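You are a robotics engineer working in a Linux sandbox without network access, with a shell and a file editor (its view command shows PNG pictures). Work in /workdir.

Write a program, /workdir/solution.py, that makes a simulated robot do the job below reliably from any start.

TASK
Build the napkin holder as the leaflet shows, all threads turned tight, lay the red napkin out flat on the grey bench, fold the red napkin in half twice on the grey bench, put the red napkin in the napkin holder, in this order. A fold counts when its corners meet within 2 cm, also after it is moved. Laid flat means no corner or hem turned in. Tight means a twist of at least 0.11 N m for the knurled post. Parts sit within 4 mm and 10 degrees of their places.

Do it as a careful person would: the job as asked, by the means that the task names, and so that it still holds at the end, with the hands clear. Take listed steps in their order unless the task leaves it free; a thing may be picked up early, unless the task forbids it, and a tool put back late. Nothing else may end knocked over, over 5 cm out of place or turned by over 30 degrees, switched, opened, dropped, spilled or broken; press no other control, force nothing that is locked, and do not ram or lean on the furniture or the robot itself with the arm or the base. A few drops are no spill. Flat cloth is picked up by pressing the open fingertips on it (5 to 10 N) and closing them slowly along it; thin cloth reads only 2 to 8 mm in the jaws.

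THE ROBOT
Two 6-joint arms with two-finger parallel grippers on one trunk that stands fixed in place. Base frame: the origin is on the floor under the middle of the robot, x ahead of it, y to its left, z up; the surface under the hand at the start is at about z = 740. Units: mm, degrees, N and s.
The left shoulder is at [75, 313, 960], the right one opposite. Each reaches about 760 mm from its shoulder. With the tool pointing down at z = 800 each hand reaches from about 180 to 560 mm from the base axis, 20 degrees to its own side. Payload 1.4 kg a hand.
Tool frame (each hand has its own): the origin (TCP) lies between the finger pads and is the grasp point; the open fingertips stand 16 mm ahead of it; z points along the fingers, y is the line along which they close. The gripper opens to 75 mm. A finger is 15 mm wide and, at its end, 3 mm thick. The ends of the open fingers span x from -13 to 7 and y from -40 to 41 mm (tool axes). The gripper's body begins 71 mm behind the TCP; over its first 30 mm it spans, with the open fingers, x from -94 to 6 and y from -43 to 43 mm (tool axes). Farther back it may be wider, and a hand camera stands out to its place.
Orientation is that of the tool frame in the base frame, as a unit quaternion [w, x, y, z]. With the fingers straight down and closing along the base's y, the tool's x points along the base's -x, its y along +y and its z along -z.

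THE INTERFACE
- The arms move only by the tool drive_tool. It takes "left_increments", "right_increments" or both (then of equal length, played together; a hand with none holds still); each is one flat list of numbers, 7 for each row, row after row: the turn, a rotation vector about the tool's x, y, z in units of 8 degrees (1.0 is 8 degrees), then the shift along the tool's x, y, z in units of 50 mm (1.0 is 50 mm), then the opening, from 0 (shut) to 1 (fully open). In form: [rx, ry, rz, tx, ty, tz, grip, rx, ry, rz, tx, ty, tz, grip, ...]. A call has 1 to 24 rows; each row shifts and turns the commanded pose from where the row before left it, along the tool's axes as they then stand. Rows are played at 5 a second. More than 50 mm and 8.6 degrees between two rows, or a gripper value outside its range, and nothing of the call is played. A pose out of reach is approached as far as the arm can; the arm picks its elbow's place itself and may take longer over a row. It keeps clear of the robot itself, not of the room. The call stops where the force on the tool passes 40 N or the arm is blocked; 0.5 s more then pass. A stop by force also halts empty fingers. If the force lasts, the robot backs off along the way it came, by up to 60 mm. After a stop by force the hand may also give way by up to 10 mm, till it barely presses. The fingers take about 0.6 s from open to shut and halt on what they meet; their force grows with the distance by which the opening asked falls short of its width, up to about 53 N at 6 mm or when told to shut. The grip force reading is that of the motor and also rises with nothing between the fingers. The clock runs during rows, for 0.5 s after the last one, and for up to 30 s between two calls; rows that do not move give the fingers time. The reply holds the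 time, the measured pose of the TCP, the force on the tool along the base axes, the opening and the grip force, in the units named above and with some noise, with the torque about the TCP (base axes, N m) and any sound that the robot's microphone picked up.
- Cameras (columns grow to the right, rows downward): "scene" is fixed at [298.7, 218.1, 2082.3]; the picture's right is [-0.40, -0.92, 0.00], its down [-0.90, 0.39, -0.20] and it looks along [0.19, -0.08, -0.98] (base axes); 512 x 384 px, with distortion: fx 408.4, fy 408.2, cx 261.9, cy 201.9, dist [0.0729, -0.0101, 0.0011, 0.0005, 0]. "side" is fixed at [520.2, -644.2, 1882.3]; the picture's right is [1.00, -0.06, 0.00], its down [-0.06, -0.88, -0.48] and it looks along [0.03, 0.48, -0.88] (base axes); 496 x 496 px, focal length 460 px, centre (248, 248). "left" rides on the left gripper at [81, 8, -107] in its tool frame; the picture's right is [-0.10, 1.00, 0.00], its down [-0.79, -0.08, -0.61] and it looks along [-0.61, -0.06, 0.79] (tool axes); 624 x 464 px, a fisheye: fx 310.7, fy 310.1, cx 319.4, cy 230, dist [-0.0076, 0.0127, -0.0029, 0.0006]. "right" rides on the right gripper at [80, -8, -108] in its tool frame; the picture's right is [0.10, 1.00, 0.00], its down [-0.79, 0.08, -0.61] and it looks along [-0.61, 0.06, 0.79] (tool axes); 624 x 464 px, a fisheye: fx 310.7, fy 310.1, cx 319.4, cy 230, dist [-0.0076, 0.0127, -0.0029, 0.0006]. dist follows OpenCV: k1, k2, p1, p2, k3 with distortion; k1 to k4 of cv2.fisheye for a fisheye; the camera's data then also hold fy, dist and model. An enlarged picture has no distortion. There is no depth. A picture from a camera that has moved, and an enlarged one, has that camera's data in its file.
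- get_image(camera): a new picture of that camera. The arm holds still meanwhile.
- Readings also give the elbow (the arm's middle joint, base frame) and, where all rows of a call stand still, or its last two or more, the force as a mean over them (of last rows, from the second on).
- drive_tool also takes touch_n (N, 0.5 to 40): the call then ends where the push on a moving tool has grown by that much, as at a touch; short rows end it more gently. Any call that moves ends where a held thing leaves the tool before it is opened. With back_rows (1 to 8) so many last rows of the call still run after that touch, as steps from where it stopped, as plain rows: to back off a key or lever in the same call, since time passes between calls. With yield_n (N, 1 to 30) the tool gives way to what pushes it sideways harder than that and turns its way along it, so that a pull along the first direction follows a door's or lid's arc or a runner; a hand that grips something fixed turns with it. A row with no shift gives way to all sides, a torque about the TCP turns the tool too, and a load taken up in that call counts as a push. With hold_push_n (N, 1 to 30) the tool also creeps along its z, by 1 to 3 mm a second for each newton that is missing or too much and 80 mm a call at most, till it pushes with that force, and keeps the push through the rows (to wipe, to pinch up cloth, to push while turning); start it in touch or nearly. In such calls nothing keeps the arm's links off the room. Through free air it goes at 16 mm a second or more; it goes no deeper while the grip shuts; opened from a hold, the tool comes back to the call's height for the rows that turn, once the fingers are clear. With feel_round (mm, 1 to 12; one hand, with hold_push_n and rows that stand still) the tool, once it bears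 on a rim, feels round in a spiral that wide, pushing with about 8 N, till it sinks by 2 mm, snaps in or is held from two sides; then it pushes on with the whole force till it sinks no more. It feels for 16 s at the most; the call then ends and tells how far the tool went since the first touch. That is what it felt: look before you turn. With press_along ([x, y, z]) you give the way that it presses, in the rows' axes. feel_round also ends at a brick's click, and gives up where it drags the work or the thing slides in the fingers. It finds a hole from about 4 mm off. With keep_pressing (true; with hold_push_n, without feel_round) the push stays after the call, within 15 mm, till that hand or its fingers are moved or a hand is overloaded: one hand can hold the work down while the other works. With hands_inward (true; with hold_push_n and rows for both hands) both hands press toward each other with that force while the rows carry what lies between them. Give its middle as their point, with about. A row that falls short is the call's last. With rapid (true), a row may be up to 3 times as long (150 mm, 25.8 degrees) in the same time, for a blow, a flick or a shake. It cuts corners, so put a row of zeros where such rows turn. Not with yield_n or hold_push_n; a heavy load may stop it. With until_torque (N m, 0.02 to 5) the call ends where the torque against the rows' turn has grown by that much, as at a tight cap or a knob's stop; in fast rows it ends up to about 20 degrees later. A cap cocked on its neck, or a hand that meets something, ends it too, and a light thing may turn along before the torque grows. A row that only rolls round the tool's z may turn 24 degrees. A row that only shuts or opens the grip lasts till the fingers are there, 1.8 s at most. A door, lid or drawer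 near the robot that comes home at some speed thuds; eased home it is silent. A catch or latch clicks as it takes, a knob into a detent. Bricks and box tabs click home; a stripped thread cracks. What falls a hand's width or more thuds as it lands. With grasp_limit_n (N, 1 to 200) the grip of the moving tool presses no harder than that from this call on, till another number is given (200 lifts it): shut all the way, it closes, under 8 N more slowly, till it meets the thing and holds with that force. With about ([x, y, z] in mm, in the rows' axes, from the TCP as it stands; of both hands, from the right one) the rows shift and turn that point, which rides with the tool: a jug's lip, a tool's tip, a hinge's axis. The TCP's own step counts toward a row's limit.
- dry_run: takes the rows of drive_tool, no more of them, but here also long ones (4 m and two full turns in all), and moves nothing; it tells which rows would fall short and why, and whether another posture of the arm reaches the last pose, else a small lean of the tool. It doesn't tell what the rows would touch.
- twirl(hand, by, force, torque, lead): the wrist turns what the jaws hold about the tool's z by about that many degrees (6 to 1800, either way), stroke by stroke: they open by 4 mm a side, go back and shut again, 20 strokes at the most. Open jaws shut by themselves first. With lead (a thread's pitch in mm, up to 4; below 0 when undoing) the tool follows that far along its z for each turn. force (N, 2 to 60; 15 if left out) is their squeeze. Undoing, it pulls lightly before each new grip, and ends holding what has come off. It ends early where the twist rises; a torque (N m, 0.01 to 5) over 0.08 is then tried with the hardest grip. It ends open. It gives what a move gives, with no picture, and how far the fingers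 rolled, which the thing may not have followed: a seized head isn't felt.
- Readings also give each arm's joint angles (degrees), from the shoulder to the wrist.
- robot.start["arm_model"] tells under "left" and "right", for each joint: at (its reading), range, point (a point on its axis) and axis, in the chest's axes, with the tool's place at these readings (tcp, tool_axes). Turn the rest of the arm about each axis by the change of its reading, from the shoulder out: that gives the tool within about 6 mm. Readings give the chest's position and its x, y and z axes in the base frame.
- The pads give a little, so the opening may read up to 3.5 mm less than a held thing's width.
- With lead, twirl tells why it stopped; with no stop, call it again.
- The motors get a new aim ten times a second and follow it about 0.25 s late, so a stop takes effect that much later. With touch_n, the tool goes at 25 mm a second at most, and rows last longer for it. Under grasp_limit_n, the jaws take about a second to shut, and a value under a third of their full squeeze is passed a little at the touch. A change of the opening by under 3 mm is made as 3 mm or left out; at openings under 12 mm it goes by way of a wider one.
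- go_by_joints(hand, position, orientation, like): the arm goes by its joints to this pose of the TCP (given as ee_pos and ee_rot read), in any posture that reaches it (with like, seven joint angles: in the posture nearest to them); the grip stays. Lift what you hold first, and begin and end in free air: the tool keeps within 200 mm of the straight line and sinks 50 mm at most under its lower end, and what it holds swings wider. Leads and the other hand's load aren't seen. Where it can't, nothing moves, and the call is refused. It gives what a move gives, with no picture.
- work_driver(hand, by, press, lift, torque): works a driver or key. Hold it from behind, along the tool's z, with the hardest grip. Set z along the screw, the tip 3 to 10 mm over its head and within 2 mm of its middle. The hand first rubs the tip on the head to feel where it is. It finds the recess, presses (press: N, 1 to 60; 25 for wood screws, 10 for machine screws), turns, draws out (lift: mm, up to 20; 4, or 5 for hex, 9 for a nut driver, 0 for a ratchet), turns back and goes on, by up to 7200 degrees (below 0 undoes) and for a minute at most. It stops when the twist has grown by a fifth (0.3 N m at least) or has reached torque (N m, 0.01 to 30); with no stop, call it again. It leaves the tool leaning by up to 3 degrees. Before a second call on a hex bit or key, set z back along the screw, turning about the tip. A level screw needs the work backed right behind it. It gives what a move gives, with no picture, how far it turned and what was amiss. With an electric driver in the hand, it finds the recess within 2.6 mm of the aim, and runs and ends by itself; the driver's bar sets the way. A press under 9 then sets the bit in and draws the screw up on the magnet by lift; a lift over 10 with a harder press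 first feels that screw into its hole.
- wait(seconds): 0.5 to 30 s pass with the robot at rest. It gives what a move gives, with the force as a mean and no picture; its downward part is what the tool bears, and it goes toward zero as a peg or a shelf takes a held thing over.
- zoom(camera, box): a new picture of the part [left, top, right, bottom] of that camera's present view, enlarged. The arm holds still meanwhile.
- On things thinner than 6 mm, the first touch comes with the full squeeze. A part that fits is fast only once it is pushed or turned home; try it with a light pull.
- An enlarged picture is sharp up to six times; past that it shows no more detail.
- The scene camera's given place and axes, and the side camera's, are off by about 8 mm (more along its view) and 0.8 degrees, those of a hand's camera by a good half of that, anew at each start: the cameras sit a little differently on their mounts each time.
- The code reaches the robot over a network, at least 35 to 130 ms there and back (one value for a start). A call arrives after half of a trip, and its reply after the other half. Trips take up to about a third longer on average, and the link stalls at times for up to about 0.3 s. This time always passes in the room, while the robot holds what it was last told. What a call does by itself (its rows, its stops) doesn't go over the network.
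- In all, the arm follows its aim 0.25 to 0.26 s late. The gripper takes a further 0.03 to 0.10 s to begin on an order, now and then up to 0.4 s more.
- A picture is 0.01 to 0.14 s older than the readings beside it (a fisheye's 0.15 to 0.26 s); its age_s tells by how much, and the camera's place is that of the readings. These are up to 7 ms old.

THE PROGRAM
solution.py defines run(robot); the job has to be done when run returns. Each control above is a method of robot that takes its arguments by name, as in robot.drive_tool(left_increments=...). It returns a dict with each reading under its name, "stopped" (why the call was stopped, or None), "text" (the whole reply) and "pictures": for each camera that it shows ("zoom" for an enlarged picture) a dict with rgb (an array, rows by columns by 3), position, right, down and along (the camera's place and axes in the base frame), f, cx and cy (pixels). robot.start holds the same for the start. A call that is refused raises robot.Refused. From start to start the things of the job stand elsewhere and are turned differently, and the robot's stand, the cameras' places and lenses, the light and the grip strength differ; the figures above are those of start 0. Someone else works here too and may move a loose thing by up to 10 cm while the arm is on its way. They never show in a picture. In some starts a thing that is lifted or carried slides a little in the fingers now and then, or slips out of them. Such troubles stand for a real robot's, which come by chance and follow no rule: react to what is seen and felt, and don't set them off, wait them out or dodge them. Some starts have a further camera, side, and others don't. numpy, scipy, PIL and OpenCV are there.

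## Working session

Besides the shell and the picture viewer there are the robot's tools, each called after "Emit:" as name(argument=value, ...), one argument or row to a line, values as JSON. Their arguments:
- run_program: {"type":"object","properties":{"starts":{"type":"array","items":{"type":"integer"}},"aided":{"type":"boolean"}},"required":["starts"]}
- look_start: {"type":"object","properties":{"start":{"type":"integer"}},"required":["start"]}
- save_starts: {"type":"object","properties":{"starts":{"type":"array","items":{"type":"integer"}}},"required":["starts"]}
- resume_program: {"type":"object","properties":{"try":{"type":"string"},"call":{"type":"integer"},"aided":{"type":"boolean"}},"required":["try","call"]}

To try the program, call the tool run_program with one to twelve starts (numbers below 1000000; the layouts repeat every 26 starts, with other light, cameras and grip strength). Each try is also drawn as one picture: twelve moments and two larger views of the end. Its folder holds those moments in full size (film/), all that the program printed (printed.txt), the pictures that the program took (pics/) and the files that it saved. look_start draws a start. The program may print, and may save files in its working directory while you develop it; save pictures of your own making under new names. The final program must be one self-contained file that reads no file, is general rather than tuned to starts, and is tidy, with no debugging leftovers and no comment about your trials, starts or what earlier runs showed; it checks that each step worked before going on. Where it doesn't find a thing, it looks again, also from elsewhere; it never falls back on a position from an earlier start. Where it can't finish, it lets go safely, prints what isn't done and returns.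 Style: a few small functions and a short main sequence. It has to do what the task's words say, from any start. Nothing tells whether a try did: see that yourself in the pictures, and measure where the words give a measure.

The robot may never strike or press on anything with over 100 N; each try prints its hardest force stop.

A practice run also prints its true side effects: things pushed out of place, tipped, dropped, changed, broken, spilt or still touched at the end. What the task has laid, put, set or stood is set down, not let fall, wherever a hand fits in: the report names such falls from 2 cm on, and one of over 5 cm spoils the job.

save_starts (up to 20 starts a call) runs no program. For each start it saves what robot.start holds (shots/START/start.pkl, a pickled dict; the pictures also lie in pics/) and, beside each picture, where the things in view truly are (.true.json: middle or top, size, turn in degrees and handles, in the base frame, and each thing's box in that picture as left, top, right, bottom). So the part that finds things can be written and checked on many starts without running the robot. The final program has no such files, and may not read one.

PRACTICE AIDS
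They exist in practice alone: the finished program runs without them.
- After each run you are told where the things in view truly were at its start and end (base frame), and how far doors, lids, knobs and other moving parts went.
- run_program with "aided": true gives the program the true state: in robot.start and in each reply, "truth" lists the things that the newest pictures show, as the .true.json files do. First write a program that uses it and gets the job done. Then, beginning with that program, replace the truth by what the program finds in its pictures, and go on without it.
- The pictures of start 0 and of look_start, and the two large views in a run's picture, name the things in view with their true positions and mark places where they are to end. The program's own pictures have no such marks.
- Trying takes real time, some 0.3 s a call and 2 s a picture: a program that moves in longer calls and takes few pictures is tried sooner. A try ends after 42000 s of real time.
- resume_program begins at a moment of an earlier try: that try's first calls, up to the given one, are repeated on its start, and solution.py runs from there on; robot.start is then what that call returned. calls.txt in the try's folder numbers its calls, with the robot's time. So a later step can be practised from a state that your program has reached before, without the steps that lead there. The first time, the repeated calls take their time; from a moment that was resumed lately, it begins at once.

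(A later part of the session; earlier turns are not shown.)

Emit:
run_program(
  starts=[8,14,19,16,21,24,18],
)

```text
start 8: the program ran to its end; ended at 738 s after 581 calls; force stops 0; side effects: none; picture: runs/058_start8/film.png
truly, at the start (base frame, mm): napkin holder middle [523.0, -342.0, 752.0], turned 75.0 degrees; name plate middle [291.0, 477.0, 769.0], turned -104.0 degrees; wire rail middle [477.0, 466.0, 778.0], turned -104.0 degrees; knurled post middle [356.0, 544.0, 756.0], turned 10.0 degrees; wire rail middle [460.0, 398.0, 778.0], turned -104.0 degrees; knurled post middle [406.0, 316.0, 751.0], turned 87.0 degrees; red napkin middle [411.0, 100.0, 759.0], its own corners [[458.0, 125.0, 741.0], [488.0, 13.0, 741.0], [351.0, 32.0, 741.0], [333.0, 243.0, 741.0]], 23% lying open; grey bench top [598.0, 30.0, 740.0], turned -90.0 degrees; napkin holder top [523.0, -342.0, 752.0], turned 75.0 degrees; rail board middle [415.0, 446.0, 755.0], turned -104.0 degrees
truly, at the end (base frame, mm): napkin holder middle [479.0, -338.0, 752.0], turned 63.0 degrees; name plate middle [595.0, -399.0, 772.0], turned 63.0 degrees; wire rail middle [419.0, -454.0, 782.0], turned 63.0 degrees; knurled post middle [391.0, -225.0, 780.0], turned -68.0 degrees; wire rail middle [539.0, -223.0, 781.0], turned 63.0 degrees; knurled post middle [336.0, -332.0, 780.0], turned -112.0 degrees; red napkin middle [411.0, 100.0, 759.0], its own corners [[458.0, 125.0, 741.0], [488.0, 13.0, 741.0], [351.0, 32.0, 741.0], [333.0, 243.0, 741.0]], 23% lying open; grey bench top [598.0, 30.0, 740.0], turned -90.0 degrees; napkin holder top [479.0, -338.0, 752.0], turned 63.0 degrees; rail board middle [418.0, 420.0, 755.0], turned -97.0 degrees
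built 581 738

start 14: the program ran to its end; ended at 1094 s after 984 calls; force stops 0; side effects: none; picture: runs/058_start14/film.png
truly, at the start (base frame, mm): napkin holder middle [437.0, -298.0, 752.0], turned -122.0 degrees; name plate middle [284.0, 411.0, 769.0], turned -92.0 degrees; wire rail middle [468.0, 439.0, 778.0], turned -92.0 degrees; knurled post middle [289.0, 495.0, 757.0], turned 114.0 degrees; wire rail middle [466.0, 369.0, 778.0], turned -92.0 degrees; knurled post middle [457.0, 323.0, 757.0], turned -28.0 degrees; red napkin middle [434.0, 101.0, 759.0], its own corners [[484.0, 131.0, 740.0], [519.0, 39.0, 755.0], [391.0, 11.0, 741.0], [346.0, 251.0, 741.0]], 30% lying open; grey bench top [598.0, 30.0, 740.0], turned -90.0 degrees; napkin holder top [437.0, -298.0, 752.0], turned -122.0 degrees; rail board middle [412.0, 406.0, 755.0], turned -92.0 degrees
truly, at the end (base frame, mm): napkin holder middle [363.0, -298.0, 752.0], turned -120.0 degrees; name plate middle [251.0, -232.0, 772.0], turned 59.0 degrees; wire rail middle [429.0, -186.0, 782.0], turned -121.0 degrees; knurled post middle [445.0, -416.0, 780.0], turned 4.0 degrees; wire rail middle [297.0, -410.0, 782.0], turned -120.0 degrees; knurled post middle [506.0, -312.0, 780.0], turned 29.0 degrees; red napkin middle [434.0, 101.0, 758.0], its own corners [[484.0, 131.0, 740.0], [519.0, 39.0, 754.0], [391.0, 11.0, 741.0], [346.0, 252.0, 741.0]], 30% lying open; grey bench top [598.0, 30.0, 740.0], turned -90.0 degrees; napkin holder top [363.0, -298.0, 752.0], turned -120.0 degrees; rail board middle [407.0, 405.0, 755.0], turned -93.0 degrees
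built 984 1094

start 19: the program ran to its end; ended at 781 s after 589 calls; force stops 0; side effects: none; picture: runs/058_start19/film.png
truly, at the start (base frame, mm): napkin holder middle [399.0, -265.0, 752.0], turned 2.0 degrees; name plate middle [217.0, 411.0, 769.0], turned -84.0 degrees; wire rail middle [395.0, 465.0, 778.0], turned -84.0 degrees; knurled post middle [298.0, 352.0, 760.0], turned -40.0 degrees; wire rail middle [403.0, 395.0, 778.0], turned -84.0 degrees; knurled post middle [180.0, 363.0, 751.0], turned 176.0 degrees; red napkin middle [383.0, 66.0, 758.0], its own corners [[417.0, 91.0, 741.0], [483.0, 8.0, 751.0], [388.0, -43.0, 741.0], [258.0, 171.0, 741.0]], 26% lying open; grey bench top [548.0, 30.0, 740.0], turned -90.0 degrees; napkin holder top [399.0, -265.0, 752.0], turned 2.0 degrees; rail board middle [344.0, 424.0, 755.0], turned -84.0 degrees
truly, at the end (base frame, mm): napkin holder middle [398.0, -263.0, 752.0], turned 1.0 degrees; name plate middle [402.0, -393.0, 772.0], turned 1.0 degrees; wire rail middle [268.0, -266.0, 782.0], turned 2.0 degrees; knurled post middle [335.0, -134.0, 780.0], turned -8.0 degrees; wire rail middle [528.0, -259.0, 782.0], turned 2.0 degrees; knurled post middle [455.0, -131.0, 780.0], turned -42.0 degrees; red napkin middle [383.0, 66.0, 758.0], its own corners [[417.0, 91.0, 741.0], [483.0, 8.0, 751.0], [388.0, -43.0, 741.0], [258.0, 171.0, 741.0]], 26% lying open; grey bench top [548.0, 30.0, 740.0], turned -90.0 degrees; napkin holder top [398.0, -263.0, 752.0], turned 1.0 degrees; rail board middle [343.0, 423.0, 755.0], turned -83.0 degrees
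built 589 781

start 16: the program ran to its end; ended at 696 s after 553 calls; force stops 0; side effects: none; picture: runs/058_start16/film.png
truly, at the start (base frame, mm): napkin holder middle [538.0, -457.0, 752.0], turned 99.0 degrees; name plate middle [363.0, 298.0, 769.0], turned -88.0 degrees; wire rail middle [544.0, 339.0, 778.0], turned -88.0 degrees; knurled post middle [608.0, 300.0, 760.0], turned -59.0 degrees; wire rail middle [546.0, 269.0, 778.0], turned -88.0 degrees; knurled post middle [441.0, 125.0, 751.0], turned -63.0 degrees; red napkin middle [543.0, -75.0, 758.0], its own corners [[575.0, -11.0, 741.0], [653.0, -103.0, 745.0], [507.0, -134.0, 741.0], [419.0, 35.0, 741.0]], 32% lying open; grey bench top [698.0, -120.0, 740.0], turned -90.0 degrees; napkin holder top [538.0, -457.0, 752.0], turned 99.0 degrees; rail board middle [490.0, 302.0, 755.0], turned -88.0 degrees
truly, at the end (base frame, mm): napkin holder middle [500.0, -461.0, 752.0], turned 109.0 degrees; name plate middle [623.0, -418.0, 772.0], turned -70.0 degrees; wire rail middle [543.0, -583.0, 782.0], turned 109.0 degrees; knurled post middle [357.0, -447.0, 780.0], turned -85.0 degrees; wire rail middle [457.0, -338.0, 782.0], turned 110.0 degrees; knurled post middle [397.0, -560.0, 780.0], turned 72.0 degrees; red napkin middle [543.0, -75.0, 758.0], its own corners [[575.0, -11.0, 741.0], [653.0, -103.0, 745.0], [507.0, -134.0, 741.0], [419.0, 35.0, 741.0]], 32% lying open; grey bench top [698.0, -120.0, 740.0], turned -90.0 degrees; napkin holder top [500.0, -461.0, 752.0], turned 109.0 degrees; rail board middle [486.0, 300.0, 755.0], turned -88.0 degrees
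built 553 696

start 21: the program ran to its end; ended at 676 s after 492 calls; force stops 0; side effects: none; picture: runs/058_start21/film.png
truly, at the start (base frame, mm): napkin holder middle [452.0, -365.0, 752.0], turned -25.0 degrees; name plate middle [220.0, 283.0, 769.0], turned -82.0 degrees; wire rail middle [396.0, 342.0, 778.0], turned -82.0 degrees; knurled post middle [342.0, 221.0, 757.0], turned -28.0 degrees; wire rail middle [406.0, 273.0, 778.0], turned -82.0 degrees; knurled post middle [401.0, 136.0, 751.0], turned -104.0 degrees; red napkin middle [457.0, -10.0, 757.0], its own corners [[494.0, 35.0, 741.0], [542.0, -74.0, 744.0], [451.0, -112.0, 741.0], [341.0, 107.0, 741.0]], 30% lying open; grey bench top [548.0, -70.0, 740.0], turned -90.0 degrees; napkin holder top [452.0, -365.0, 752.0], turned -25.0 degrees; rail board middle [347.0, 300.0, 755.0], turned -82.0 degrees
truly, at the end (base frame, mm): napkin holder middle [422.0, -362.0, 752.0], turned -24.0 degrees; name plate middle [370.0, -480.0, 772.0], turned 156.0 degrees; wire rail middle [303.0, -309.0, 782.0], turned 156.0 degrees; knurled post middle [530.0, -268.0, 780.0], turned -101.0 degrees; wire rail middle [541.0, -415.0, 782.0], turned 156.0 degrees; knurled post middle [420.0, -219.0, 780.0], turned 24.0 degrees; red napkin middle [457.0, -10.0, 757.0], its own corners [[494.0, 35.0, 741.0], [542.0, -74.0, 744.0], [451.0, -112.0, 741.0], [341.0, 107.0, 741.0]], 30% lying open; grey bench top [548.0, -70.0, 740.0], turned -90.0 degrees; napkin holder top [422.0, -362.0, 752.0], turned -24.0 degrees; rail board middle [343.0, 299.0, 755.0], turned -82.0 degrees
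built 492 676

start 24: the program ran to its end; ended at 649 s after 490 calls; force stops 0; side effects: none; picture: runs/058_start24/film.png
truly, at the start (base frame, mm): napkin holder middle [486.0, -257.0, 752.0], turned -97.0 degrees; name plate middle [358.0, 464.0, 769.0], turned -79.0 degrees; wire rail middle [531.0, 533.0, 778.0], turned -79.0 degrees; knurled post middle [359.0, 379.0, 757.0], turned -148.0 degrees; wire rail middle [544.0, 464.0, 778.0], turned -79.0 degrees; knurled post middle [506.0, 401.0, 755.0], turned 0.0 degrees; red napkin middle [453.0, 189.0, 762.0], its own corners [[496.0, 220.0, 740.0], [535.0, 120.0, 741.0], [419.0, 118.0, 746.0], [359.0, 324.0, 741.0]], 22% lying open; grey bench top [648.0, 80.0, 740.0], turned -90.0 degrees; napkin holder top [486.0, -257.0, 752.0], turned -97.0 degrees; rail board middle [483.0, 488.0, 755.0], turned -79.0 degrees
truly, at the end (base frame, mm): napkin holder middle [398.0, -322.0, 752.0], turned -84.0 degrees; name plate middle [269.0, -338.0, 772.0], turned -83.0 degrees; wire rail middle [383.0, -193.0, 782.0], turned -84.0 degrees; knurled post middle [520.0, -248.0, 780.0], turned -84.0 degrees; wire rail middle [413.0, -452.0, 782.0], turned -83.0 degrees; knurled post middle [534.0, -367.0, 780.0], turned -165.0 degrees; red napkin middle [450.0, 184.0, 760.0], its own corners [[496.0, 220.0, 740.0], [535.0, 120.0, 741.0], [419.0, 116.0, 741.0], [358.0, 324.0, 741.0]], 25% lying open; grey bench top [648.0, 80.0, 740.0], turned -90.0 degrees; napkin holder top [398.0, -322.0, 752.0], turned -84.0 degrees; rail board middle [478.0, 483.0, 755.0], turned -80.0 degrees
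built 490 649

start 18: the program ran to its end; ended at 824 s after 562 calls; force stops 0; side effects: none; picture: runs/058_start18/film.png
truly, at the start (base frame, mm): napkin holder middle [173.0, -632.0, 752.0], turned -51.0 degrees; name plate middle [513.0, -8.0, 769.0], turned -135.0 degrees; wire rail middle [666.0, -113.0, 778.0], turned -135.0 degrees; knurled post middle [581.0, -189.0, 757.0], turned -141.0 degrees; wire rail middle [617.0, -162.0, 778.0], turned -135.0 degrees; knurled post middle [673.0, -49.0, 757.0], turned 76.0 degrees; red napkin middle [404.0, -313.0, 759.0], its own corners [[464.0, -322.0, 741.0], [422.0, -424.0, 744.0], [325.0, -356.0, 741.0], [416.0, -145.0, 741.0]], 27% lying open; grey bench top [480.0, -508.0, 740.0], turned -135.0 degrees; napkin holder top [173.0, -632.0, 752.0], turned -51.0 degrees
truly, at the end (base frame, mm): napkin holder middle [173.0, -631.0, 752.0], turned -51.0 degrees; name plate middle [513.0, -8.0, 769.0], turned -135.0 degrees; wire rail middle [666.0, -113.0, 778.0], turned -135.0 degrees; knurled post middle [515.0, -209.0, 751.0], turned 13.0 degrees; wire rail middle [617.0, -162.0, 778.0], turned -135.0 degrees; knurled post middle [237.0, -503.0, 780.0], turned -82.0 degrees; red napkin middle [404.0, -313.0, 759.0], its own corners [[464.0, -322.0, 741.0], [422.0, -424.0, 744.0], [325.0, -356.0, 741.0], [416.0, -145.0, 741.0]], 27% lying open; grey bench top [480.0, -508.0, 740.0], turned -135.0 degrees; napkin holder top [173.0, -631.0, 752.0], turned -51.0 degrees; leaflet middle [418.0, -819.0, 873.0], turned -130.0 degrees
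EXC Failed('I could not fit a post') ['run:2326', 'run:2426', 'build_holder:1987', 'persist:1978']
```

```bash
cd /workdir && cat src/g_cloth.py src/i_drape.py tests/common.py tests/fling1.py tests/fold3.py
```

```text
# ---------------------------------------------------------------- seeing the napkin

CLOTH_Z = BENCH_Z + 2


class Cloth:
    """The napkin's outline on the bench, as seen in one picture."""

    def __init__(self, room, view, z=CLOTH_Z, cell=1.0):
        corners = view.on_level(box((0, view.size[0] - 1), (0, view.size[1] - 1), (0,))[:, :2], z)
        self.plan = plan = Plan(view, z, np.maximum(corners.min(0)[:2], (0, -900)), np.minimum(corners.max(0)[:2], (1000, 600)), cell)
        logs = plan.logs - room.grey
        self.red = red = (logs[..., 0] - logs[..., 1]) * plan.seen
        yellow = logs[..., 1] - logs[..., 2]
        strong = np.uint8((red > 0.4) & (red > 1.8 * yellow))
        strong = cv2.morphologyEx(strong, cv2.MORPH_OPEN, disc(1.5 / cell))
        mask = cv2.morphologyEx(strong, cv2.MORPH_CLOSE, disc(14 / cell))
        mask |= cv2.dilate(mask, disc(5 / cell)) & cv2.morphologyEx(np.uint8((red > 0.1) & (red > yellow)), cv2.MORPH_OPEN, disc(2 / cell)) & (logs.mean(-1) > -0.1) & (red < 0.3)
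        contours = cv2.findContours(mask, cv2.RETR_EXTERNAL, cv2.CHAIN_APPROX_NONE)[0]
        if not contours:
            raise Failed("the napkin is not in sight")
        contour = max(contours, key=cv2.contourArea)
        self.mask = cv2.drawContours(np.zeros_like(mask), [contour], 0, 1, -1)
        self.depth = cv2.distanceTransform(self.mask, cv2.DIST_L2, 5) * cell
        self.area = self.mask.sum() * cell ** 2
        line = plan.place(contour[:, 0, ::-1])
        gone = np.r_[0, np.cumsum(norm(np.diff(ndimage.gaussian_filter1d(line, 2, axis=0, mode="wrap"), axis=0)))]
        self.outline = np.stack([np.interp(np.arange(0, gone[-1]), gone, c) for c in line.T], -1)
        self.centre = plan.place(np.argwhere(self.mask).mean(0))

    def read(self, image, points):
        cells = self.plan.cells(points)[..., ::-1]
        return sample(np.float32(image), cells.reshape(-1, 1, 2)).reshape(cells.shape[:-1])

    def tips(self, arm=26):
        """The outline's outward kinks: (place, direction inward, angle)."""
        ahead, behind = (unit(np.roll(self.outline, s, 0) - self.outline) for s in (-arm, arm))
        angle = np.degrees(np.arccos(np.clip((ahead * behind).sum(1), -1, 1)))
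        inward = unit(ahead + behind)
        angle[self.read(self.mask, self.outline + 8 * inward) < 0.5] = 180
        found = []
        for i in np.flatnonzero((angle == ndimage.minimum_filter1d(angle, arm, mode="wrap")) & (angle < 150)):
            sides = [np.take(self.outline, i + s * np.arange(5, arm + 4), 0, mode="wrap") for s in (1, -1)]
            ways = [unit(side[-8:].mean(0) - side[:8].mean(0)) for side in sides]
            meet = np.linalg.lstsq(np.c_[ways[0], -ways[1]], sides[1].mean(0) - sides[0].mean(0), rcond=None)[0]
            place = sides[0].mean(0) + meet[0] * ways[0]
            if norm(place - self.outline[i]) < 7:
                found.append((place, unit(ways[0] + ways[1]), np.degrees(np.arccos(ways[0] @ ways[1]))))
            else:
                found.append((self.outline[i], inward[i], angle[i]))
        return found


# ---------------------------------------------------------------- carrying the napkin by a ridge
# A ridge's pose lies on the bench under its middle, with y along the ridge and x toward the cloth that trails.

FINGERTIPS = np.array([0.0, 0.0, FINGER_END])
LEANS = np.arange(0, 101, 2.5)


def within_reach(hand, tools, most=14.0, slack=5.0):
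    """The tool poses, leaning outward about the fingertips as far as the reach needs, by `most` from one to the next."""
    tools = np.asarray(tools)
    tips = tools[:, :3, 3] + tools[:, :3, :3] @ FINGERTIPS
    axes = unit(np.cross((tips - shoulder(hand.side)) * [1, 1, 0], Z))

    def leant(leans):
        turns = Rotation.from_rotvec((axes * leans[..., None]).reshape(-1, 3), degrees=True).as_matrix()
        out = np.tile(tools, (len(leans), 1, 1, 1))
        out[..., :3, :3] = turns.reshape(len(leans), -1, 3, 3) @ tools[:, :3, :3]
        out[..., :3, 3] = tips - out[..., :3, :3] @ FINGERTIPS
        return out

    room = hand.slack(leant(LEANS[:, None]))
    need = LEANS[np.argmax(room >= np.minimum(slack, room.max(0)), 0)]
    order = np.arange(len(need))
    return leant((need - most * np.abs(order[:, None] - order)).max(1)[None])[0]


def ridge_grips(place):
    """Tool poses in a ridge's frame that pinch it at a place along it."""
    return [shift(y=place) @ turn(X, lean) @ turn(Z, yaw) @ DOWN @ pose(-FINGERTIPS)
            for lean in (0, 10, -10, 20, -20, 30, -30) for yaw in (90, -90)]


def drape_stops(start, end, depth):
    """Ridge poses that lift cloth to hang `depth` long and bring it over its place, and those that then pull it out."""
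    hang = end @ shift(depth + 20)
    lift = [start @ shift(z=0.5 * depth)] + [blend(start, hang, share) @ shift(z=depth + 25) @ turn(Y, -15 * share) for share in (0, 0.33, 0.67, 1)]
    pull = [end @ shift(x * depth + 5, 0, z * depth) @ turn(Y, -lead)
            for x, z, lead in ((1.08, 0.92, 15), (0.6, 0.81, 18), (0.23, 0.47, 22), (0.07, 0.21, 26), (-0.02, 0.06, 30))]
    return lift, pull


def plan_drape(room, start, end, span, depth):
    """For each hand the pinch and the poses that follow, chosen for reach and room; and the margin that is left."""
    lift, pull = drape_stops(start, end, depth)
    best = (-np.inf, None)
    for ends in ((1, -1), (-1, 1)):
        ways = []
        for hand, sign in zip(room.rig.hands, ends):
            ways.append([])
            for grip in ridge_grips(sign * span / 2):
                pinch = start @ shift(z=CLOTH_Z - BENCH_Z) @ grip
                if hand.slack(pinch) > 3:
                    tools = np.r_[[pinch], within_reach(hand, [stop @ grip for stop in lift + pull])]
                    margin = min(hand.slack(tools).min(), room.clearance(hand, tools + 8 * (shift(z=1) - np.eye(4)), 40, other=False).min() - 2)
                    ways[-1].append((margin, tools))
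        for (a, left), (b, right) in itertools.product(*ways):
            if min(a, b) > max(best[0], -10):
                margin = min(a, b, hands_apart(room.rig, left, right).min() - 10)
                if margin > best[0] + 0.3:
                    best = (margin, dict(zip(room.rig.hands, (left, right))))
    return best


def hands_apart(rig, lefts, rights, width=40.0):
    """The gap between the two arms, for pairs of tool poses."""
    gaps = []
    for tools in zip(lefts, rights):
        a, b = (arm_balls(hand, tool, width) for hand, tool in zip(rig.hands, tools))
        a, b = a[a[:, 3] > 7], b[b[:, 3] > 7]
        gaps.append((norm(a[:, None, :3] - b[:, :3]) - a[:, 3:] - b[:, 3]).min())
    return np.array(gaps)
def down(p, yaw, pitch=0.0):
    return pose(p, turn(Y, pitch) @ turn(Z, yaw) @ DOWN)
def report(room, name):
    park(room, *room.rig.hands); see(room, name); tc, o = true_corners(room); say(name, o, tc.round().tolist()); checkpoint(room, name); clock(room, name)
    return tc
def corners(room, what=''):
    tc, o = true_corners(room); say(what, o, tc.round().astype(int).tolist()); return tc
def sidez(room, name, pts):
    v = room.rig.picture('side'); u = np.clip(v.project(pts), 0, 495); a = u.min(0) - 10; b = u.max(0) + 10
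    keep(View(room.rig.robot.zoom(camera='side', box=[int(max(a[0], 0)), int(max(a[1], 0)), int(min(b[0], 496)), int(min(b[1], 496))])['pictures']['zoom']), name)
def snapshot(h, name):
    keep(h.rig.zoom(h.picture(), carry(h.pose, box((-25, 25), (-50, 50), (16,)))), name)
def pinches(room, tools, opening, press, watch=None, rock=0.0, step=5.0, lift=True, cycles=1):
    rig = room.rig
    for h, t in tools.items(): travel(room, h, moved(t, 30 * Z), opening)
    sweep(rig, {h: [moved(t, 4 * Z)] for h, t in tools.items()}, 20); rig.settle({h: moved(t, 4 * Z) for h, t in tools.items()}, 1.5, 2)
    base = {h: moved(h.aim, -6 * Z) for h in tools}
    def aim(h, share=1.0, a=0.0): return h.pushing(rocked(base[h], a), -share * press * Z, TIP)
    rig.drive({h: [(aim(h, s, rock * s), opening) for s in (0, 0.3, 0.6, 1, 1)] for h in tools})
    e1 = {h: untwist(inv(t) @ h.pose) for h, t in tools.items()}; f = {h: h.force for h in tools}
    if watch:
        for h in tools: snapshot(h, watch + h.name[0] + 'a')
    ws = list(np.linspace(opening, 0, int(round(opening / step)) + 1)[1:]); ws = [w for w in ws if w > 11]
    rocks = rock * np.cos(np.linspace(0, np.pi * cycles, len(ws) + 1)[1:])
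    rig.drive({h: [(aim(h, 1, a) @ shift(0.6 * (i % 2)), v) for i, (v, a) in enumerate(zip(ws + [0, 0], [*rocks, 0, 0]))] for h in tools})
    for h, t in tools.items():
        if watch: snapshot(h, watch + h.name[0] + 'c')
        say(h.name, at(t)[:2].round(), 'o', opening, 'p', press, 'rock', rock, 'w', h.width); print(f[h], e1[h], untwist(inv(t) @ h.pose))
    ok = [h.width > 0.3 for h in tools]
    if not lift: rig.drive({h: [(aim(h) @ shift(0.6 * (i % 2)), v) for i, v in enumerate(np.linspace(13, opening, 4))] for h in tools})
    sweep(rig, {h: [base[h], moved(base[h], 30 * Z)] for h in tools}, 15)
    return ok
def hem_tool(h, p, across):
    t = pinch_poses(h, p, across); t = t[t[:, 2, 2] < t[0, 2, 2] + 0.001]
    return t[np.argmax(h.slack(t))]
def yaw_of(t): return heading(-t[:3, 0])
TIP = np.array([0, 0, 16.])
def rocked(t, a): return t @ pose(TIP) @ turn(X, a) @ pose(-TIP)
def gaps(tc): return [round(float(norm(tc[a] - tc[b]))) for a, b in itertools.combinations(range(4), 2)]
def dry(rig, goals, opening=40):
    rows = {}
    for h, g in goals.items():
        s = untwist(inv(h.command) @ h.motors(g)); rows[h.name + '_increments'] = [float(v) for v in [*(s[3:] / 8), *(s[:3] / 50), opening / 75]]
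    return rig.robot.dry_run(**rows)['text']
def tip_pose(p, yaw, lean): return shift(p[0], p[1], CLOTH_Z) @ turn(Z, yaw) @ turn(Y, -lean) @ DOWN @ shift(z=-FINGER_END)
def drape(room, plan, name, opening=40):
    rig = room.rig
    if not all(pinches(room, {h: t[0] for h, t in plan.items()}, opening, 12)): return False
    sweep(rig, {h: t[1:6] for h, t in plan.items()}, 40); rig.update(robot_of(rig).wait(seconds=1)); tc = corners(room, 'hang'); sidez(room, name + 'side', np.r_[tc, [at(h.pose) for h in plan]])
    sweep(rig, {h: t[6:7] for h, t in plan.items()})
    r = rig.drive({h: [(p, 0) for p in t[7:10]] for h, t in plan.items()}, rapid=True)
    sweep(rig, {h: t[10:] for h, t in plan.items()}); corners(room, f'down {r} {[h.width for h in plan]}')
    rig.drive({h: [(h.aim, 14), (h.aim @ shift(z=-15), 22), (h.aim @ shift(z=-40), 22)] for h in plan})
    sweep(rig, {h: [moved(h.aim, 40 * Z)] for h in plan})
    return True
def robot_of(rig): return rig.robot
def tell(plan):
    say([(h.name, at(t[0])[:2].round().tolist(), round(heading(t[0][:3, 0])), [round(float(np.degrees(np.arccos(-p[2, 2])))) for p in t[[0, 5, -1]]], round(float(h.slack(t).min()))) for h, t in plan.items()])
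def relink(room):
    for p in room.parts: p.kind = {'post': POST, 'rail': RAIL}.get(p.kind.name, PLATE); p.balls = p.kind.balls
def tp(room, name='knurled post'):
    room.rig.robot.get_image(camera='side'); return [(t['centre'], t['yaw'], t['tilt']) for t in things(room.rig, name) if 'centre' in t and t['centre'][1] < 0]
@guard
def run(robot):
    room, _ = restore(robot, '027_start2', 278); rig = room.rig
    R, L = rig.right, rig.left
    front, yc = lane(room); span = 355; H = 330
    def both(x, z): return {h: leaned(h, down((front + x, yc + h.side * span / 2, BENCH_Z + z), -90 * h.side, -0.12 * z), 8) for h in rig.hands}
    def go(*keys, step=30): return sweep(rig, {h: [both(*k)[h] for k in keys] for h in rig.hands}, step)
    def fling(name, keys, tail):
        go((200, 260), (keys[0][0] - 60, 390), (keys[0][0], 370), step=45); rig.update(robot.wait(seconds=1.0)); go(keys[0], step=15); rig.update(robot.wait(seconds=0.5)); corners(room, 'hang')
        t0 = rig.reply['time']; r = rig.drive({h: [(p, 0) for p in lean_path(h, [down((front + x, yc + h.side * span / 2, BENCH_Z + z), -90 * h.side, -0.12 * z) for x, z in keys], 14, 8)[1:]] for h in rig.hands}, rapid=True)
        corners(room, f'{name} {r} {rig.reply["time"] - t0:.1f}'); go(*tail); corners(room, f'   {L.width} {R.width}'); see(room, name)
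    fling('f1', [(450, 345), (320, 335), (195, 265), (105, 150), (60, 70)], [(40, 60)])
    fling('f2', [(450, 345), (400, 345), (280, 310), (170, 220), (90, 120), (60, 70)], [(40, 60)])
    fling('f3', [(450, 345), (380, 335), (310, 305), (240, 262), (175, 200), (115, 135), (60, 70)], [(40, 60)])
    fling('f4', [(400, 345), (265, 310), (160, 210), (85, 100)], [(40, 60)])
    checkpoint(room, 'down')
    go((30, 45), (42, 25), (52, 18), step=12); snapshot(L, 'l0'); snapshot(R, 'r0')
    rig.drive({h: [(moved(h.aim, -w / 2 * X), w) for w in (13, 26, 40, 55)] for h in rig.hands})
    sweep(rig, {h: [moved(h.aim, 60 * Z)] for h in rig.hands})
    report(room, 's3')
@guard
def run(robot):
    room, _ = restore(robot, '030_start2', 334); rig = room.rig
    R, L = rig.right, rig.left
    front, yc = lane(room); tc = corners(room)[:, :2]
    e = unit(tc[0] + tc[3] - tc[1] - tc[2]); flat = flat_pose(*tc.mean(0), heading(e) - 90)
    m, plan = plan_drape(room, flat, flat_pose(front + 200, 40, -90) @ shift(-92), 340, 184); say(m); tell(plan)
    if not drape(room, plan, 'f1'): return
    tc = report(room, 'fold1'); say(gaps(tc)); tc = tc[:, :2]
    c = see(room); rect = cv2.minAreaRect(np.float32(c.outline)); say(rect)
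    a = rect[2] + (0 if rect[1][0] > rect[1][1] else 90); strip = flat_pose(*rect[0], (a + 90) % 180 - 90)
    m, plan = plan_drape(room, strip, flat_pose(front + 40, 40, 0), min(rect[1]) - 28, 184); say(m); tell(plan)
    if not drape(room, plan, 'f2', 44): return
    tc = report(room, 'fold2'); say(gaps(tc))
```

```bash
cd /workdir && cat src/a_geometry.py src/a_zshapes.py && cat dev/devtail.py
```

```text
"""Build the napkin holder, spread the red napkin, fold it twice and lay it in the holder."""
import contextlib
import functools
import itertools

import cv2
import numpy as np
from scipy import ndimage
from scipy.optimize import least_squares
from scipy.spatial.transform import Rotation

# ---------------------------------------------------------------- geometry
# Poses are 4 x 4 matrices in the base frame; lengths are in mm, angles in degrees.

BENCH_Z = 740.0
X, Y, Z = np.eye(3)
DOWN = np.diag([-1.0, 1.0, -1.0, 1.0])


class Failed(Exception):
    """A step did not work."""


class Mishap(Failed):
    """A step went amiss, and may be tried again."""


def require(good, otherwise):
    if not good:
        raise Mishap(otherwise)


def unit(v):
    v = np.asarray(v, float)
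    return v / np.maximum(np.linalg.norm(v, axis=-1, keepdims=True), 1e-9)


def norm(v):
    return np.linalg.norm(v, axis=-1)


def wrap(degrees):
    return (degrees + 180.0) % 360.0 - 180.0


def heading(v):
    return float(np.degrees(np.arctan2(v[1], v[0])))


def pose(position=(0, 0, 0), rotation=None):
    out = np.eye(4)
    out[:3, 3] = position
    if rotation is not None:
        out[:3, :3] = rotation[:3, :3]
    return out


def shift(x=0.0, y=0.0, z=0.0):
    return pose((x, y, z))


def turn(axis, degrees):
    return pose(rotation=cv2.Rodrigues(np.radians(degrees) * unit(axis))[0])


def twist(v):
    """The pose for a shift (first three) and a rotation vector (last three)."""
    return pose(v[:3], cv2.Rodrigues(np.radians(np.asarray(v[3:6], float)))[0])


def untwist(t):
    return np.r_[t[:3, 3], Rotation.from_matrix(t[:3, :3]).as_rotvec(degrees=True)]


def inv(t):
    return np.linalg.inv(t)


def carry(t, points):
    return np.asarray(points, float) @ t[:3, :3].T + t[:3, 3]


def at(t):
    return t[:3, 3].copy()


def moved(t, by):
    return pose(by + np.zeros(3)) @ t


def blend(a, b, share):
    step = untwist(inv(a) @ b)
    return a @ twist(step * share)


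def apart(a, b):
    """Distance and angle between two poses."""
    step = untwist(inv(a) @ b)
    return norm(step[:3]), norm(step[3:])


def flat_pose(x, y, yaw, z=BENCH_Z):
    return shift(x, y, z) @ turn(Z, yaw)


def frame(position, z_axis, y_hint):
    z_axis = unit(z_axis)
    x_axis = unit(np.cross(y_hint, z_axis))
    return pose(position, np.c_[x_axis, np.cross(z_axis, x_axis), z_axis])


# ---------------------------------------------------------------- arm kinematics
# Joint angles are those of the right arm; the left arm is its mirror image.

JOINT_LOW = np.array([-148.0, -88, 2, -88, 2, -118])
JOINT_HIGH = np.array([173.0, 118, 175, 88, 178, 118])
UPPER_ARM, FOREARM, FOREARM_CRANK = 264.0, 252.24, 13.76
WRIST_DROP, WRIST_IN_TOOL = 74.0, np.array([-44.0, 0.0, -166.3])


def shoulder(side):
    return np.array([60.0, 300.0 * side, 960.0])


def swivel(axis, degrees):
    """Poses turned about one axis by one or many angles."""
    cross, angles = np.pad(np.cross(np.eye(3), axis), (0, 1)), np.radians(degrees)[..., None, None]
    return np.eye(4) + np.sin(angles) * cross + (1 - np.cos(angles)) * (cross @ cross)


def arm_frames(side, q):
    """Poses of the shoulder, elbow, wrist and tool; side is 1 for left and -1 for right."""
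    q = np.moveaxis(q, -1, 0)
    upper = pose(shoulder(side)) @ swivel(Z, -side * q[0]) @ shift(20) @ swivel(Y, q[1])
    fore = upper @ shift(z=UPPER_ARM) @ swivel(Y, q[2] - 90)
    wrist = fore @ shift(245, 0, 60) @ swivel(Y, q[3] - 90)
    hand = wrist @ shift(z=-WRIST_DROP) @ swivel(X, side * (q[4] - 90)) @ swivel(Z, side * q[5])
    return upper, fore, wrist, hand @ DOWN @ pose(-WRIST_IN_TOOL)


def forward(side, q):
    return arm_frames(side, q)[-1]


def inverse(side, tools):
    """Joint angles for one or many tool poses; the elbow bends backward where out of reach."""
    rot = tools[..., :3, :3]
    w = tools[..., :3, 3] + rot @ WRIST_IN_TOOL - shoulder(side)
    swing = np.arctan2(w[..., 1], w[..., 0])
    c, s = np.cos(swing)[..., None], np.sin(swing)[..., None]
    rot = rot @ DOWN[:3, :3]
    row0, row1 = c * rot[..., 0, :] + s * rot[..., 1, :], c * rot[..., 1, :] - s * rot[..., 0, :]
    pitch = np.arctan2(row0[..., 2], rot[..., 2, 2])
    lean = np.arcsin(np.clip(-row1[..., 2], -1, 1))
    roll = np.arctan2(row1[..., 0], row1[..., 1])
    r = np.hypot(w[..., 0], w[..., 1]) - 20 + WRIST_DROP * np.sin(pitch)
    z = w[..., 2] + WRIST_DROP * np.cos(pitch)
    d2 = r * r + z * z
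    cosine = (d2 - UPPER_ARM ** 2 - FOREARM ** 2) / (2 * UPPER_ARM * FOREARM)
    elbow = np.sign(1 - cosine) * np.arccos(np.clip(1 - np.abs(1 - cosine), -1, 1))
    lift = np.arctan2(r, z) - np.arctan2(FOREARM * np.sin(elbow), UPPER_ARM + FOREARM * np.cos(elbow))
    q = np.degrees(np.stack([-side * swing, lift, elbow, pitch - lift - elbow, side * lean, side * roll], -1))
    return q + [0, 0, FOREARM_CRANK, 180 - FOREARM_CRANK, 90, 0]


def joint_slack(q):
    """Degrees left to the nearest joint stop, with 3 mm of spare reach counted as one; negative where out of reach."""
    room = np.minimum(q - JOINT_LOW, JOINT_HIGH - q)
    bend = np.radians(q[..., 2] - FOREARM_CRANK)
    room[..., 2] = np.minimum(JOINT_HIGH[2] - q[..., 2], np.sign(bend) * (UPPER_ARM + FOREARM) * (1 - np.cos(bend / 2)) / 3)
    return room.min(-1)


# ---------------------------------------------------------------- pictures

class View:
    """A picture with its camera; the camera's axes are right, down and along."""

    def __init__(self, data):
        self.rgb = np.ascontiguousarray(data["rgb"])
        axes = np.c_[data["right"], data["down"], data["along"]]
        self.pose = pose(data["position"], Rotation.from_matrix(axes).as_matrix())
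        self.focal = np.array([data["f"], data.get("fy", data["f"])])
        self.centre = np.array([data["cx"], data["cy"]]) - 0.5
        self.dist = np.asarray(data.get("dist", np.zeros(5)), float)
        self.fisheye = data.get("model") == "fisheye"
        self.size = np.array(self.rgb.shape[1::-1])
        self.tones = {}
        self.hand = self.tool = self.width = None

    def project(self, points):
        return self.pixels(carry(inv(self.pose), points))

    def pixels(self, p):
        """Pixels of points given in the camera's own frame."""
        k = self.dist
        if self.fisheye:
            r = np.maximum(norm(p[..., :2]), 1e-9)
            a = np.arctan2(r, p[..., 2])
            flat = p[..., :2] * (a * np.polyval([k[3], k[2], k[1], k[0], 1], a * a) / r)[..., None]
        else:
            flat = np.clip(p[..., :2] / np.maximum(p[..., 2:], 1e-3), -2, 2)
            x, y = flat[..., 0], flat[..., 1]
            r2 = x * x + y * y
            skew = np.stack([2 * k[2] * x * y + k[3] * (r2 + 2 * x * x), k[2] * (r2 + 2 * y * y) + 2 * k[3] * x * y], -1)
            flat = flat * np.polyval([k[4], k[1], k[0], 1], r2)[..., None] + skew
        return flat * self.focal + self.centre

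    def rays(self, pixels):
        pixels = np.asarray(pixels, float)
        flat = (pixels - self.centre) / self.focal
        k = self.dist
        if self.fisheye:
            r = np.maximum(norm(flat), 1e-9)
            a = r
            for _ in range(5):
                a = r / np.polyval([k[3], k[2], k[1], k[0], 1], a * a)
            local = np.concatenate([flat * (np.sin(a) / r)[..., None], np.cos(a)[..., None]], -1)
        else:
            flat = cv2.undistortPoints(flat.reshape(-1, 1, 2), np.eye(3), k).reshape(flat.shape)
            local = unit(np.concatenate([flat, np.ones_like(flat[..., :1])], -1))
        return local @ self.pose[:3, :3].T

    def on_level(self, pixels, z):
        rays = self.rays(pixels)
        return at(self.pose) + rays * ((z - self.pose[2, 3]) / rays[..., 2:])

    def inside(self, pixels, margin=2):
        return np.all((pixels >= margin) & (pixels <= self.size - 1 - margin), -1)


def sample(image, pixels):
    """Picture values at fractional pixels, given as rows by columns by 2."""
    return cv2.remap(image, np.asarray(pixels, np.float32), None, cv2.INTER_LINEAR)


# ---------------------------------------------------------------- shapes

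FINGER_TIP = np.array([[6.0, 0.3, 16], [-5.7, 0.3, 16], [6.0, 2.8, 16], [-5.7, 2.8, 16], [6.55, 0.3, 12.1], [6.55, 3.2, 12.1],
                       [6.56, 0.3, -11.3], [6.56, 7.4, -11.3], [-26.8, 0.3, -11.3]])
FINGER_ROOT = np.r_[FINGER_TIP[-3:], [[6.7, 5.1, -53], [6.7, 24.8, -53], [-52.4, 5.1, -44.1]]]


def gripper(width, look=None):
    """The hand as its own camera sees it."""
    fingers = [Solid((part + [0, width / 2, 0]) * [1, s, 1], look) for s in (1, -1) for part in (FINGER_TIP, FINGER_ROOT)]
    return fingers + [Solid(box((-60, 10), (-width / 2 - 32, width / 2 + 32), (-100, -52)))]


BENCH_SIZE = np.array([790.0, 1190.0])
HOLDER_HALF, HOLDER_TOP = 142.0, 12.0
BOARD_HALF, BOARD_TOP = np.array([75.0, 150.0]), 9.0
SOCKET_X, SOCKET_Y, SOCKET_TOP = 131.0, 81.0, 25.0
STUD_X, STUD_Y, STUD_TOP = 60.0, 131.0, 22.0
SLOT_Y, SLOT_TOP = -130.5, 25.0

HOLDER = ([Solid(box((-HOLDER_HALF, HOLDER_HALF), (-HOLDER_HALF, HOLDER_HALF), (4, HOLDER_TOP)), "wood", hides=False),
           Solid(box((-40, 40), (SLOT_Y - 6.5, SLOT_Y + 6.5), (HOLDER_TOP, SLOT_TOP)), "dark")]
          + [Solid(rod((x, y, HOLDER_TOP), (x, y, SOCKET_TOP), 8, 8))
             for x in (-SOCKET_X, SOCKET_X) for y in (-SOCKET_Y, SOCKET_Y)])
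STUDS = [Solid(np.r_[rod((x, STUD_Y, HOLDER_TOP), (x, STUD_Y, STUD_TOP - 1), 3), rod((x, STUD_Y, STUD_TOP - 1), (x, STUD_Y, STUD_TOP), 2)], "metal")
         for x in (-STUD_X, STUD_X)]
RIMS = [Solid(rod((x, y, SOCKET_TOP - 0.3), (x, y, SOCKET_TOP), 6.8), "metal") for x in (-SOCKET_X, SOCKET_X) for y in (-SOCKET_Y, SOCKET_Y)]
BOARD = [Solid(box((-BOARD_HALF[0], BOARD_HALF[0]), (-BOARD_HALF[1], BOARD_HALF[1]), (0, BOARD_TOP)), "wood", hides=False)]
BOARD += [Solid(rod((x, y, BOARD_TOP), (x, y, 31), 9, 8)) for x in (-35, 35) for y in (-22, 140)]
BOARD += [Solid(box((-24, 24), (-135, -121), (BOARD_TOP, 22)))]


class Block:
    """An obstacle: a box about a pose, grown by a radius."""

    def __init__(self, centre, half, radius=0.0):
        self.back, self.half, self.radius = inv(centre), np.asarray(half, float), radius
        self.centre, self.reach = at(centre), norm(self.half) + radius

    def distance(self, points):
        over = np.abs(carry(self.back, points)) - self.half
        return norm(np.maximum(over, 0)) + np.minimum(over.max(-1), 0) - self.radius


def capsule(a, b, radius):
    a, b = np.asarray(a, float), np.asarray(b, float)
    return Block(frame((a + b) / 2, b - a, np.eye(3)[np.abs(b - a).argmin()]), (0, 0, norm(b - a) / 2), radius)


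@functools.lru_cache(64)
def hand_balls(width):
    """Balls (centre, radius) that cover the hand and wrist, in the tool's frame."""
    balls = []
    for z, low, thick in ((14, -7, 3), (7, -12, 4.5), (0, -17, 5.5), (-10, -25, 7.5), (-20, -33, 11.5),
                          (-32, -42, 16), (-46, -56, 22), (-60, -92, 25)):
        radius = thick / 2
        for x in np.linspace(low + radius, 7 - radius, int((7 - low) / max(thick, 7)) + 2):
            balls += [(x, s * (width / 2 + radius), z, radius) for s in (1, -1)]
    balls += [(x, y, -84, 17) for x in (-76, -44, -12) for y in (-30, 0, 30)]
    balls += [(-44, 0, z, 34) for z in (-115, -145)] + [(-44, 0, -180, 46), (-44, 0, -225, 50)]
    balls += [(x, 0, -120, 10) for x in (10, 30, 50, 70)] + [(90, 0, -118, 28)]
    return np.array(balls)


import pickle as _pk, time as _tm
np.set_printoptions(precision=1, suppress=True, linewidth=170)
class _Log:
    """dev wrapper: records every call"""
    def __init__(s, robot):
        s._r = robot; s.start = robot.start; s.Refused = robot.Refused; s.n = 0; s.last = robot.start; s.truth = robot.start.get('truth', [])
        s.f = open('calls.pkl', 'wb'); _pk.dump(('start', {}, robot.start), s.f); s.t0 = _tm.time()
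    def __getattr__(s, name):
        def call(**k):
            r = getattr(s._r, name)(**k); s.n += 1; s.last = r
            if 'truth' in r: s.truth = r['truth']
            _pk.dump((name, k, r), s.f); s.f.flush()
            if r.get('stopped'): print('   [%d stopped] %s' % (s.n, r['stopped'][:150]))
            for key in r:
                if 'sound' in key or 'heard' in key: print('   [%d %s] %s' % (s.n, key, r[key]))
            return r
        return call
def things(rig, name):
    return [t for t in rig.robot.truth if t['name'] == name]
class _P(_pk.Pickler):
    def persistent_id(s, o):
        if isinstance(o, _Log): return 'robot'
        if isinstance(o, type) and globals().get(o.__name__) is o: return 'G:' + o.__name__
    def reducer_override(s, o):
        if globals().get(type(o).__name__) is type(o) and not isinstance(o, _Log):
            d = dict(o.__dict__)
            if isinstance(o, View): d['tones'] = {}
            return (object.__new__, (type(o),), d)
        return NotImplemented
def checkpoint(room, name, extra=None):
    n = room.rig.robot.n
    with open(f'ck_{n}.pkl', 'wb') as f: _P(f).dump((room, extra, n))
    print(f'[checkpoint {name}: call {n}]')
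def restore(robot, run, n):
    class U(_pk.Unpickler):
        def persistent_load(s, i): return robot if i == 'robot' else globals()[i[2:]]
    room, extra, robot.n = U(open(f'/workdir/runs/{run}/ck_{n}.pkl', 'rb')).load()
    return room, extra
def keep(view, name):
    cv2.imwrite(name + '.png', view.rgb[..., ::-1])
    d = {k: v for k, v in view.__dict__.items() if k not in ('tones', 'hand')}; d['hand'] = view.hand.name if view.hand else None
    _pk.dump(d, open(name + '.pk', 'wb'))
import os as _os
def start_no(): return int(_os.getcwd().split('start')[-1].split('_')[0])
def surveyed(robot):
    """dev: survey with cache per start number"""
    path = f'/workdir/cache/{start_no()}.pkl'
    room = Room(robot); rig = room.rig
    if _os.path.exists(path):
        d = _pk.load(open(path, 'rb'))
        room.bench, room.holder, room.board, rig.scene_pose = d['room']
        for h in rig.hands: h.offsets, h.base, h.mount = d[h.name]
        for h in rig.hands: h.follow(h.arc(rest_pose(h)) + [rest_pose(h)])
    else:
        survey(room)
        _pk.dump({'room': (room.bench, room.holder, room.board, rig.scene_pose), **{h.name: (h.offsets, h.base, h.mount) for h in rig.hands}}, open(path, 'wb'))
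    robot.get_image(camera='scene')
    t = [t for t in robot.truth if t['name'] == 'napkin holder' and 'centre' in t]
    b = [t for t in robot.truth if t['name'] == 'rail board']
    room.off = np.zeros(3)
    if t: room.off[:2] = (at(room.holder) - t[0]['centre'])[:2] if not b else ((at(room.holder) - t[0]['centre'] + at(room.board) - b[0]['centre']) / 2)[:2]
    return room
def true_corners(room):
    room.rig.robot.get_image(camera='scene')
    n = things(room.rig, 'red napkin')[0]
    return np.array(n['own_corners']) + room.off, n['lies_open']
def see(room, name=None, low=(180, -330), high=(760, 400)):
    rig = room.rig; v = rig.overview()
    if not hasattr(room, 'grey'):
        P = Plan(v, 740, (0, -900), (1000, 600), 10.0); room.grey = np.median(P.logs[P.seen & within(P.points, room.bench, BENCH_SIZE / 2)], 0)
    z = rig.zoom(v, box((low[0], high[0]), (low[1], high[1]), (740,)))
    z.truth = [t for t in rig.robot.truth if t['name'] == 'red napkin']; z.grey = room.grey; z.off = room.off
    if name: keep(z, name)
    return Cloth(room, z)
def clock(room, what):
    print(f'{what}: sim {room.rig.reply["time"]:.0f} real {_tm.time() - room.rig.robot.t0:.0f} call {room.rig.robot.n}')
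import traceback as _tb, builtins as _bi
_logf = open('log.txt', 'w')
def print(*a, **k):
    _bi.print(*a, file=_logf, flush=True)
def say(*a):
    print(*a); _bi.print(*a)
def guard(f):
    def run(robot):
        try: f(_Log(robot))
        except Exception as e:
            print(_tb.format_exc()); say('EXC', repr(e)[:150], [f'{x.name}:{x.lineno}' for x in _tb.extract_tb(e.__traceback__)[-4:]])
    return run
def lane(room):
    h = carry(room.holder, HOLDER[0].points)[:, 1].max(); b = carry(room.board, BOARD[0].points)[:, 1].min()
    return carry(room.bench, (-BENCH_SIZE[0] / 2, 0, 0))[0], (h + b) / 2
_tn = [0]
def trace(sights, name):
    sights = sights if isinstance(sights, list) else [sights]
    for v in {id(s.view): s.view for s in sights}.values():
        im = v.rgb.copy()
        for s in sights:
            if s.view is not v: continue
            for u in v.pixels(s.contour(4.0)[0]): cv2.circle(im, tuple(int(a * 16) for a in u), 14, (255, 0, 255), -1, cv2.LINE_AA, 4)
            if len(s.rays):
                for u, o in zip(v.pixels(s.rays), np.abs(s.misses()) < 2.5 * s.noise): cv2.circle(im, tuple(int(a * 16) for a in u), 14, (0, 255, 0) if o else (255, 0, 0), -1, cv2.LINE_AA, 4)
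        cv2.putText(im, f'{_tn[0]} {name}', (4, v.size[1] - 8), 0, 0.7, (255, 255, 0), 2)
        cv2.imwrite(f't{_tn[0]:03d}.jpg', im[..., ::-1]); print(f'   t{_tn[0]} {name}'); _tn[0] += 1
def truth_of(room, part):
    name = {'post': 'knurled post', 'rail': 'wire rail'}.get(part.kind.name, part.kind.name)
    c = [t for t in things(room.rig, name) if 'centre' in t]
    if not c: return 'no truth'
    t = min(c, key=lambda t: norm(t['centre'] - part.middle))
    return f"err {part.middle - t['centre'] - getattr(room, 'off', 0)} tilt {np.degrees(np.arccos(part.pose[2, 2])):.0f}/{t['tilt']}"
def truth_at(room, part, seat):
    name = {'post': 'knurled post', 'rail': 'wire rail'}.get(part.kind.name, part.kind.name)
    c = [t for t in things(room.rig, name) if 'centre' in t]; H = [t for t in things(room.rig, 'napkin holder') if 'centre' in t]
    if not c or not H: return 'no truth'
    t = min(c, key=lambda t: norm(t['centre'] - part.middle)); H = flat_pose(*H[0]['centre'][:2], H[0]['yaw'])
    S = min(H @ part.seat @ part.kind.turns, key=lambda s: apart(s, seat)[1])
    return f"E {carry(inv(seat), part.middle) - carry(inv(S), t['centre'])} tilt {np.degrees(np.arccos((inv(seat) @ part.pose)[2, 2])):.0f}/{t['tilt']}"
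```

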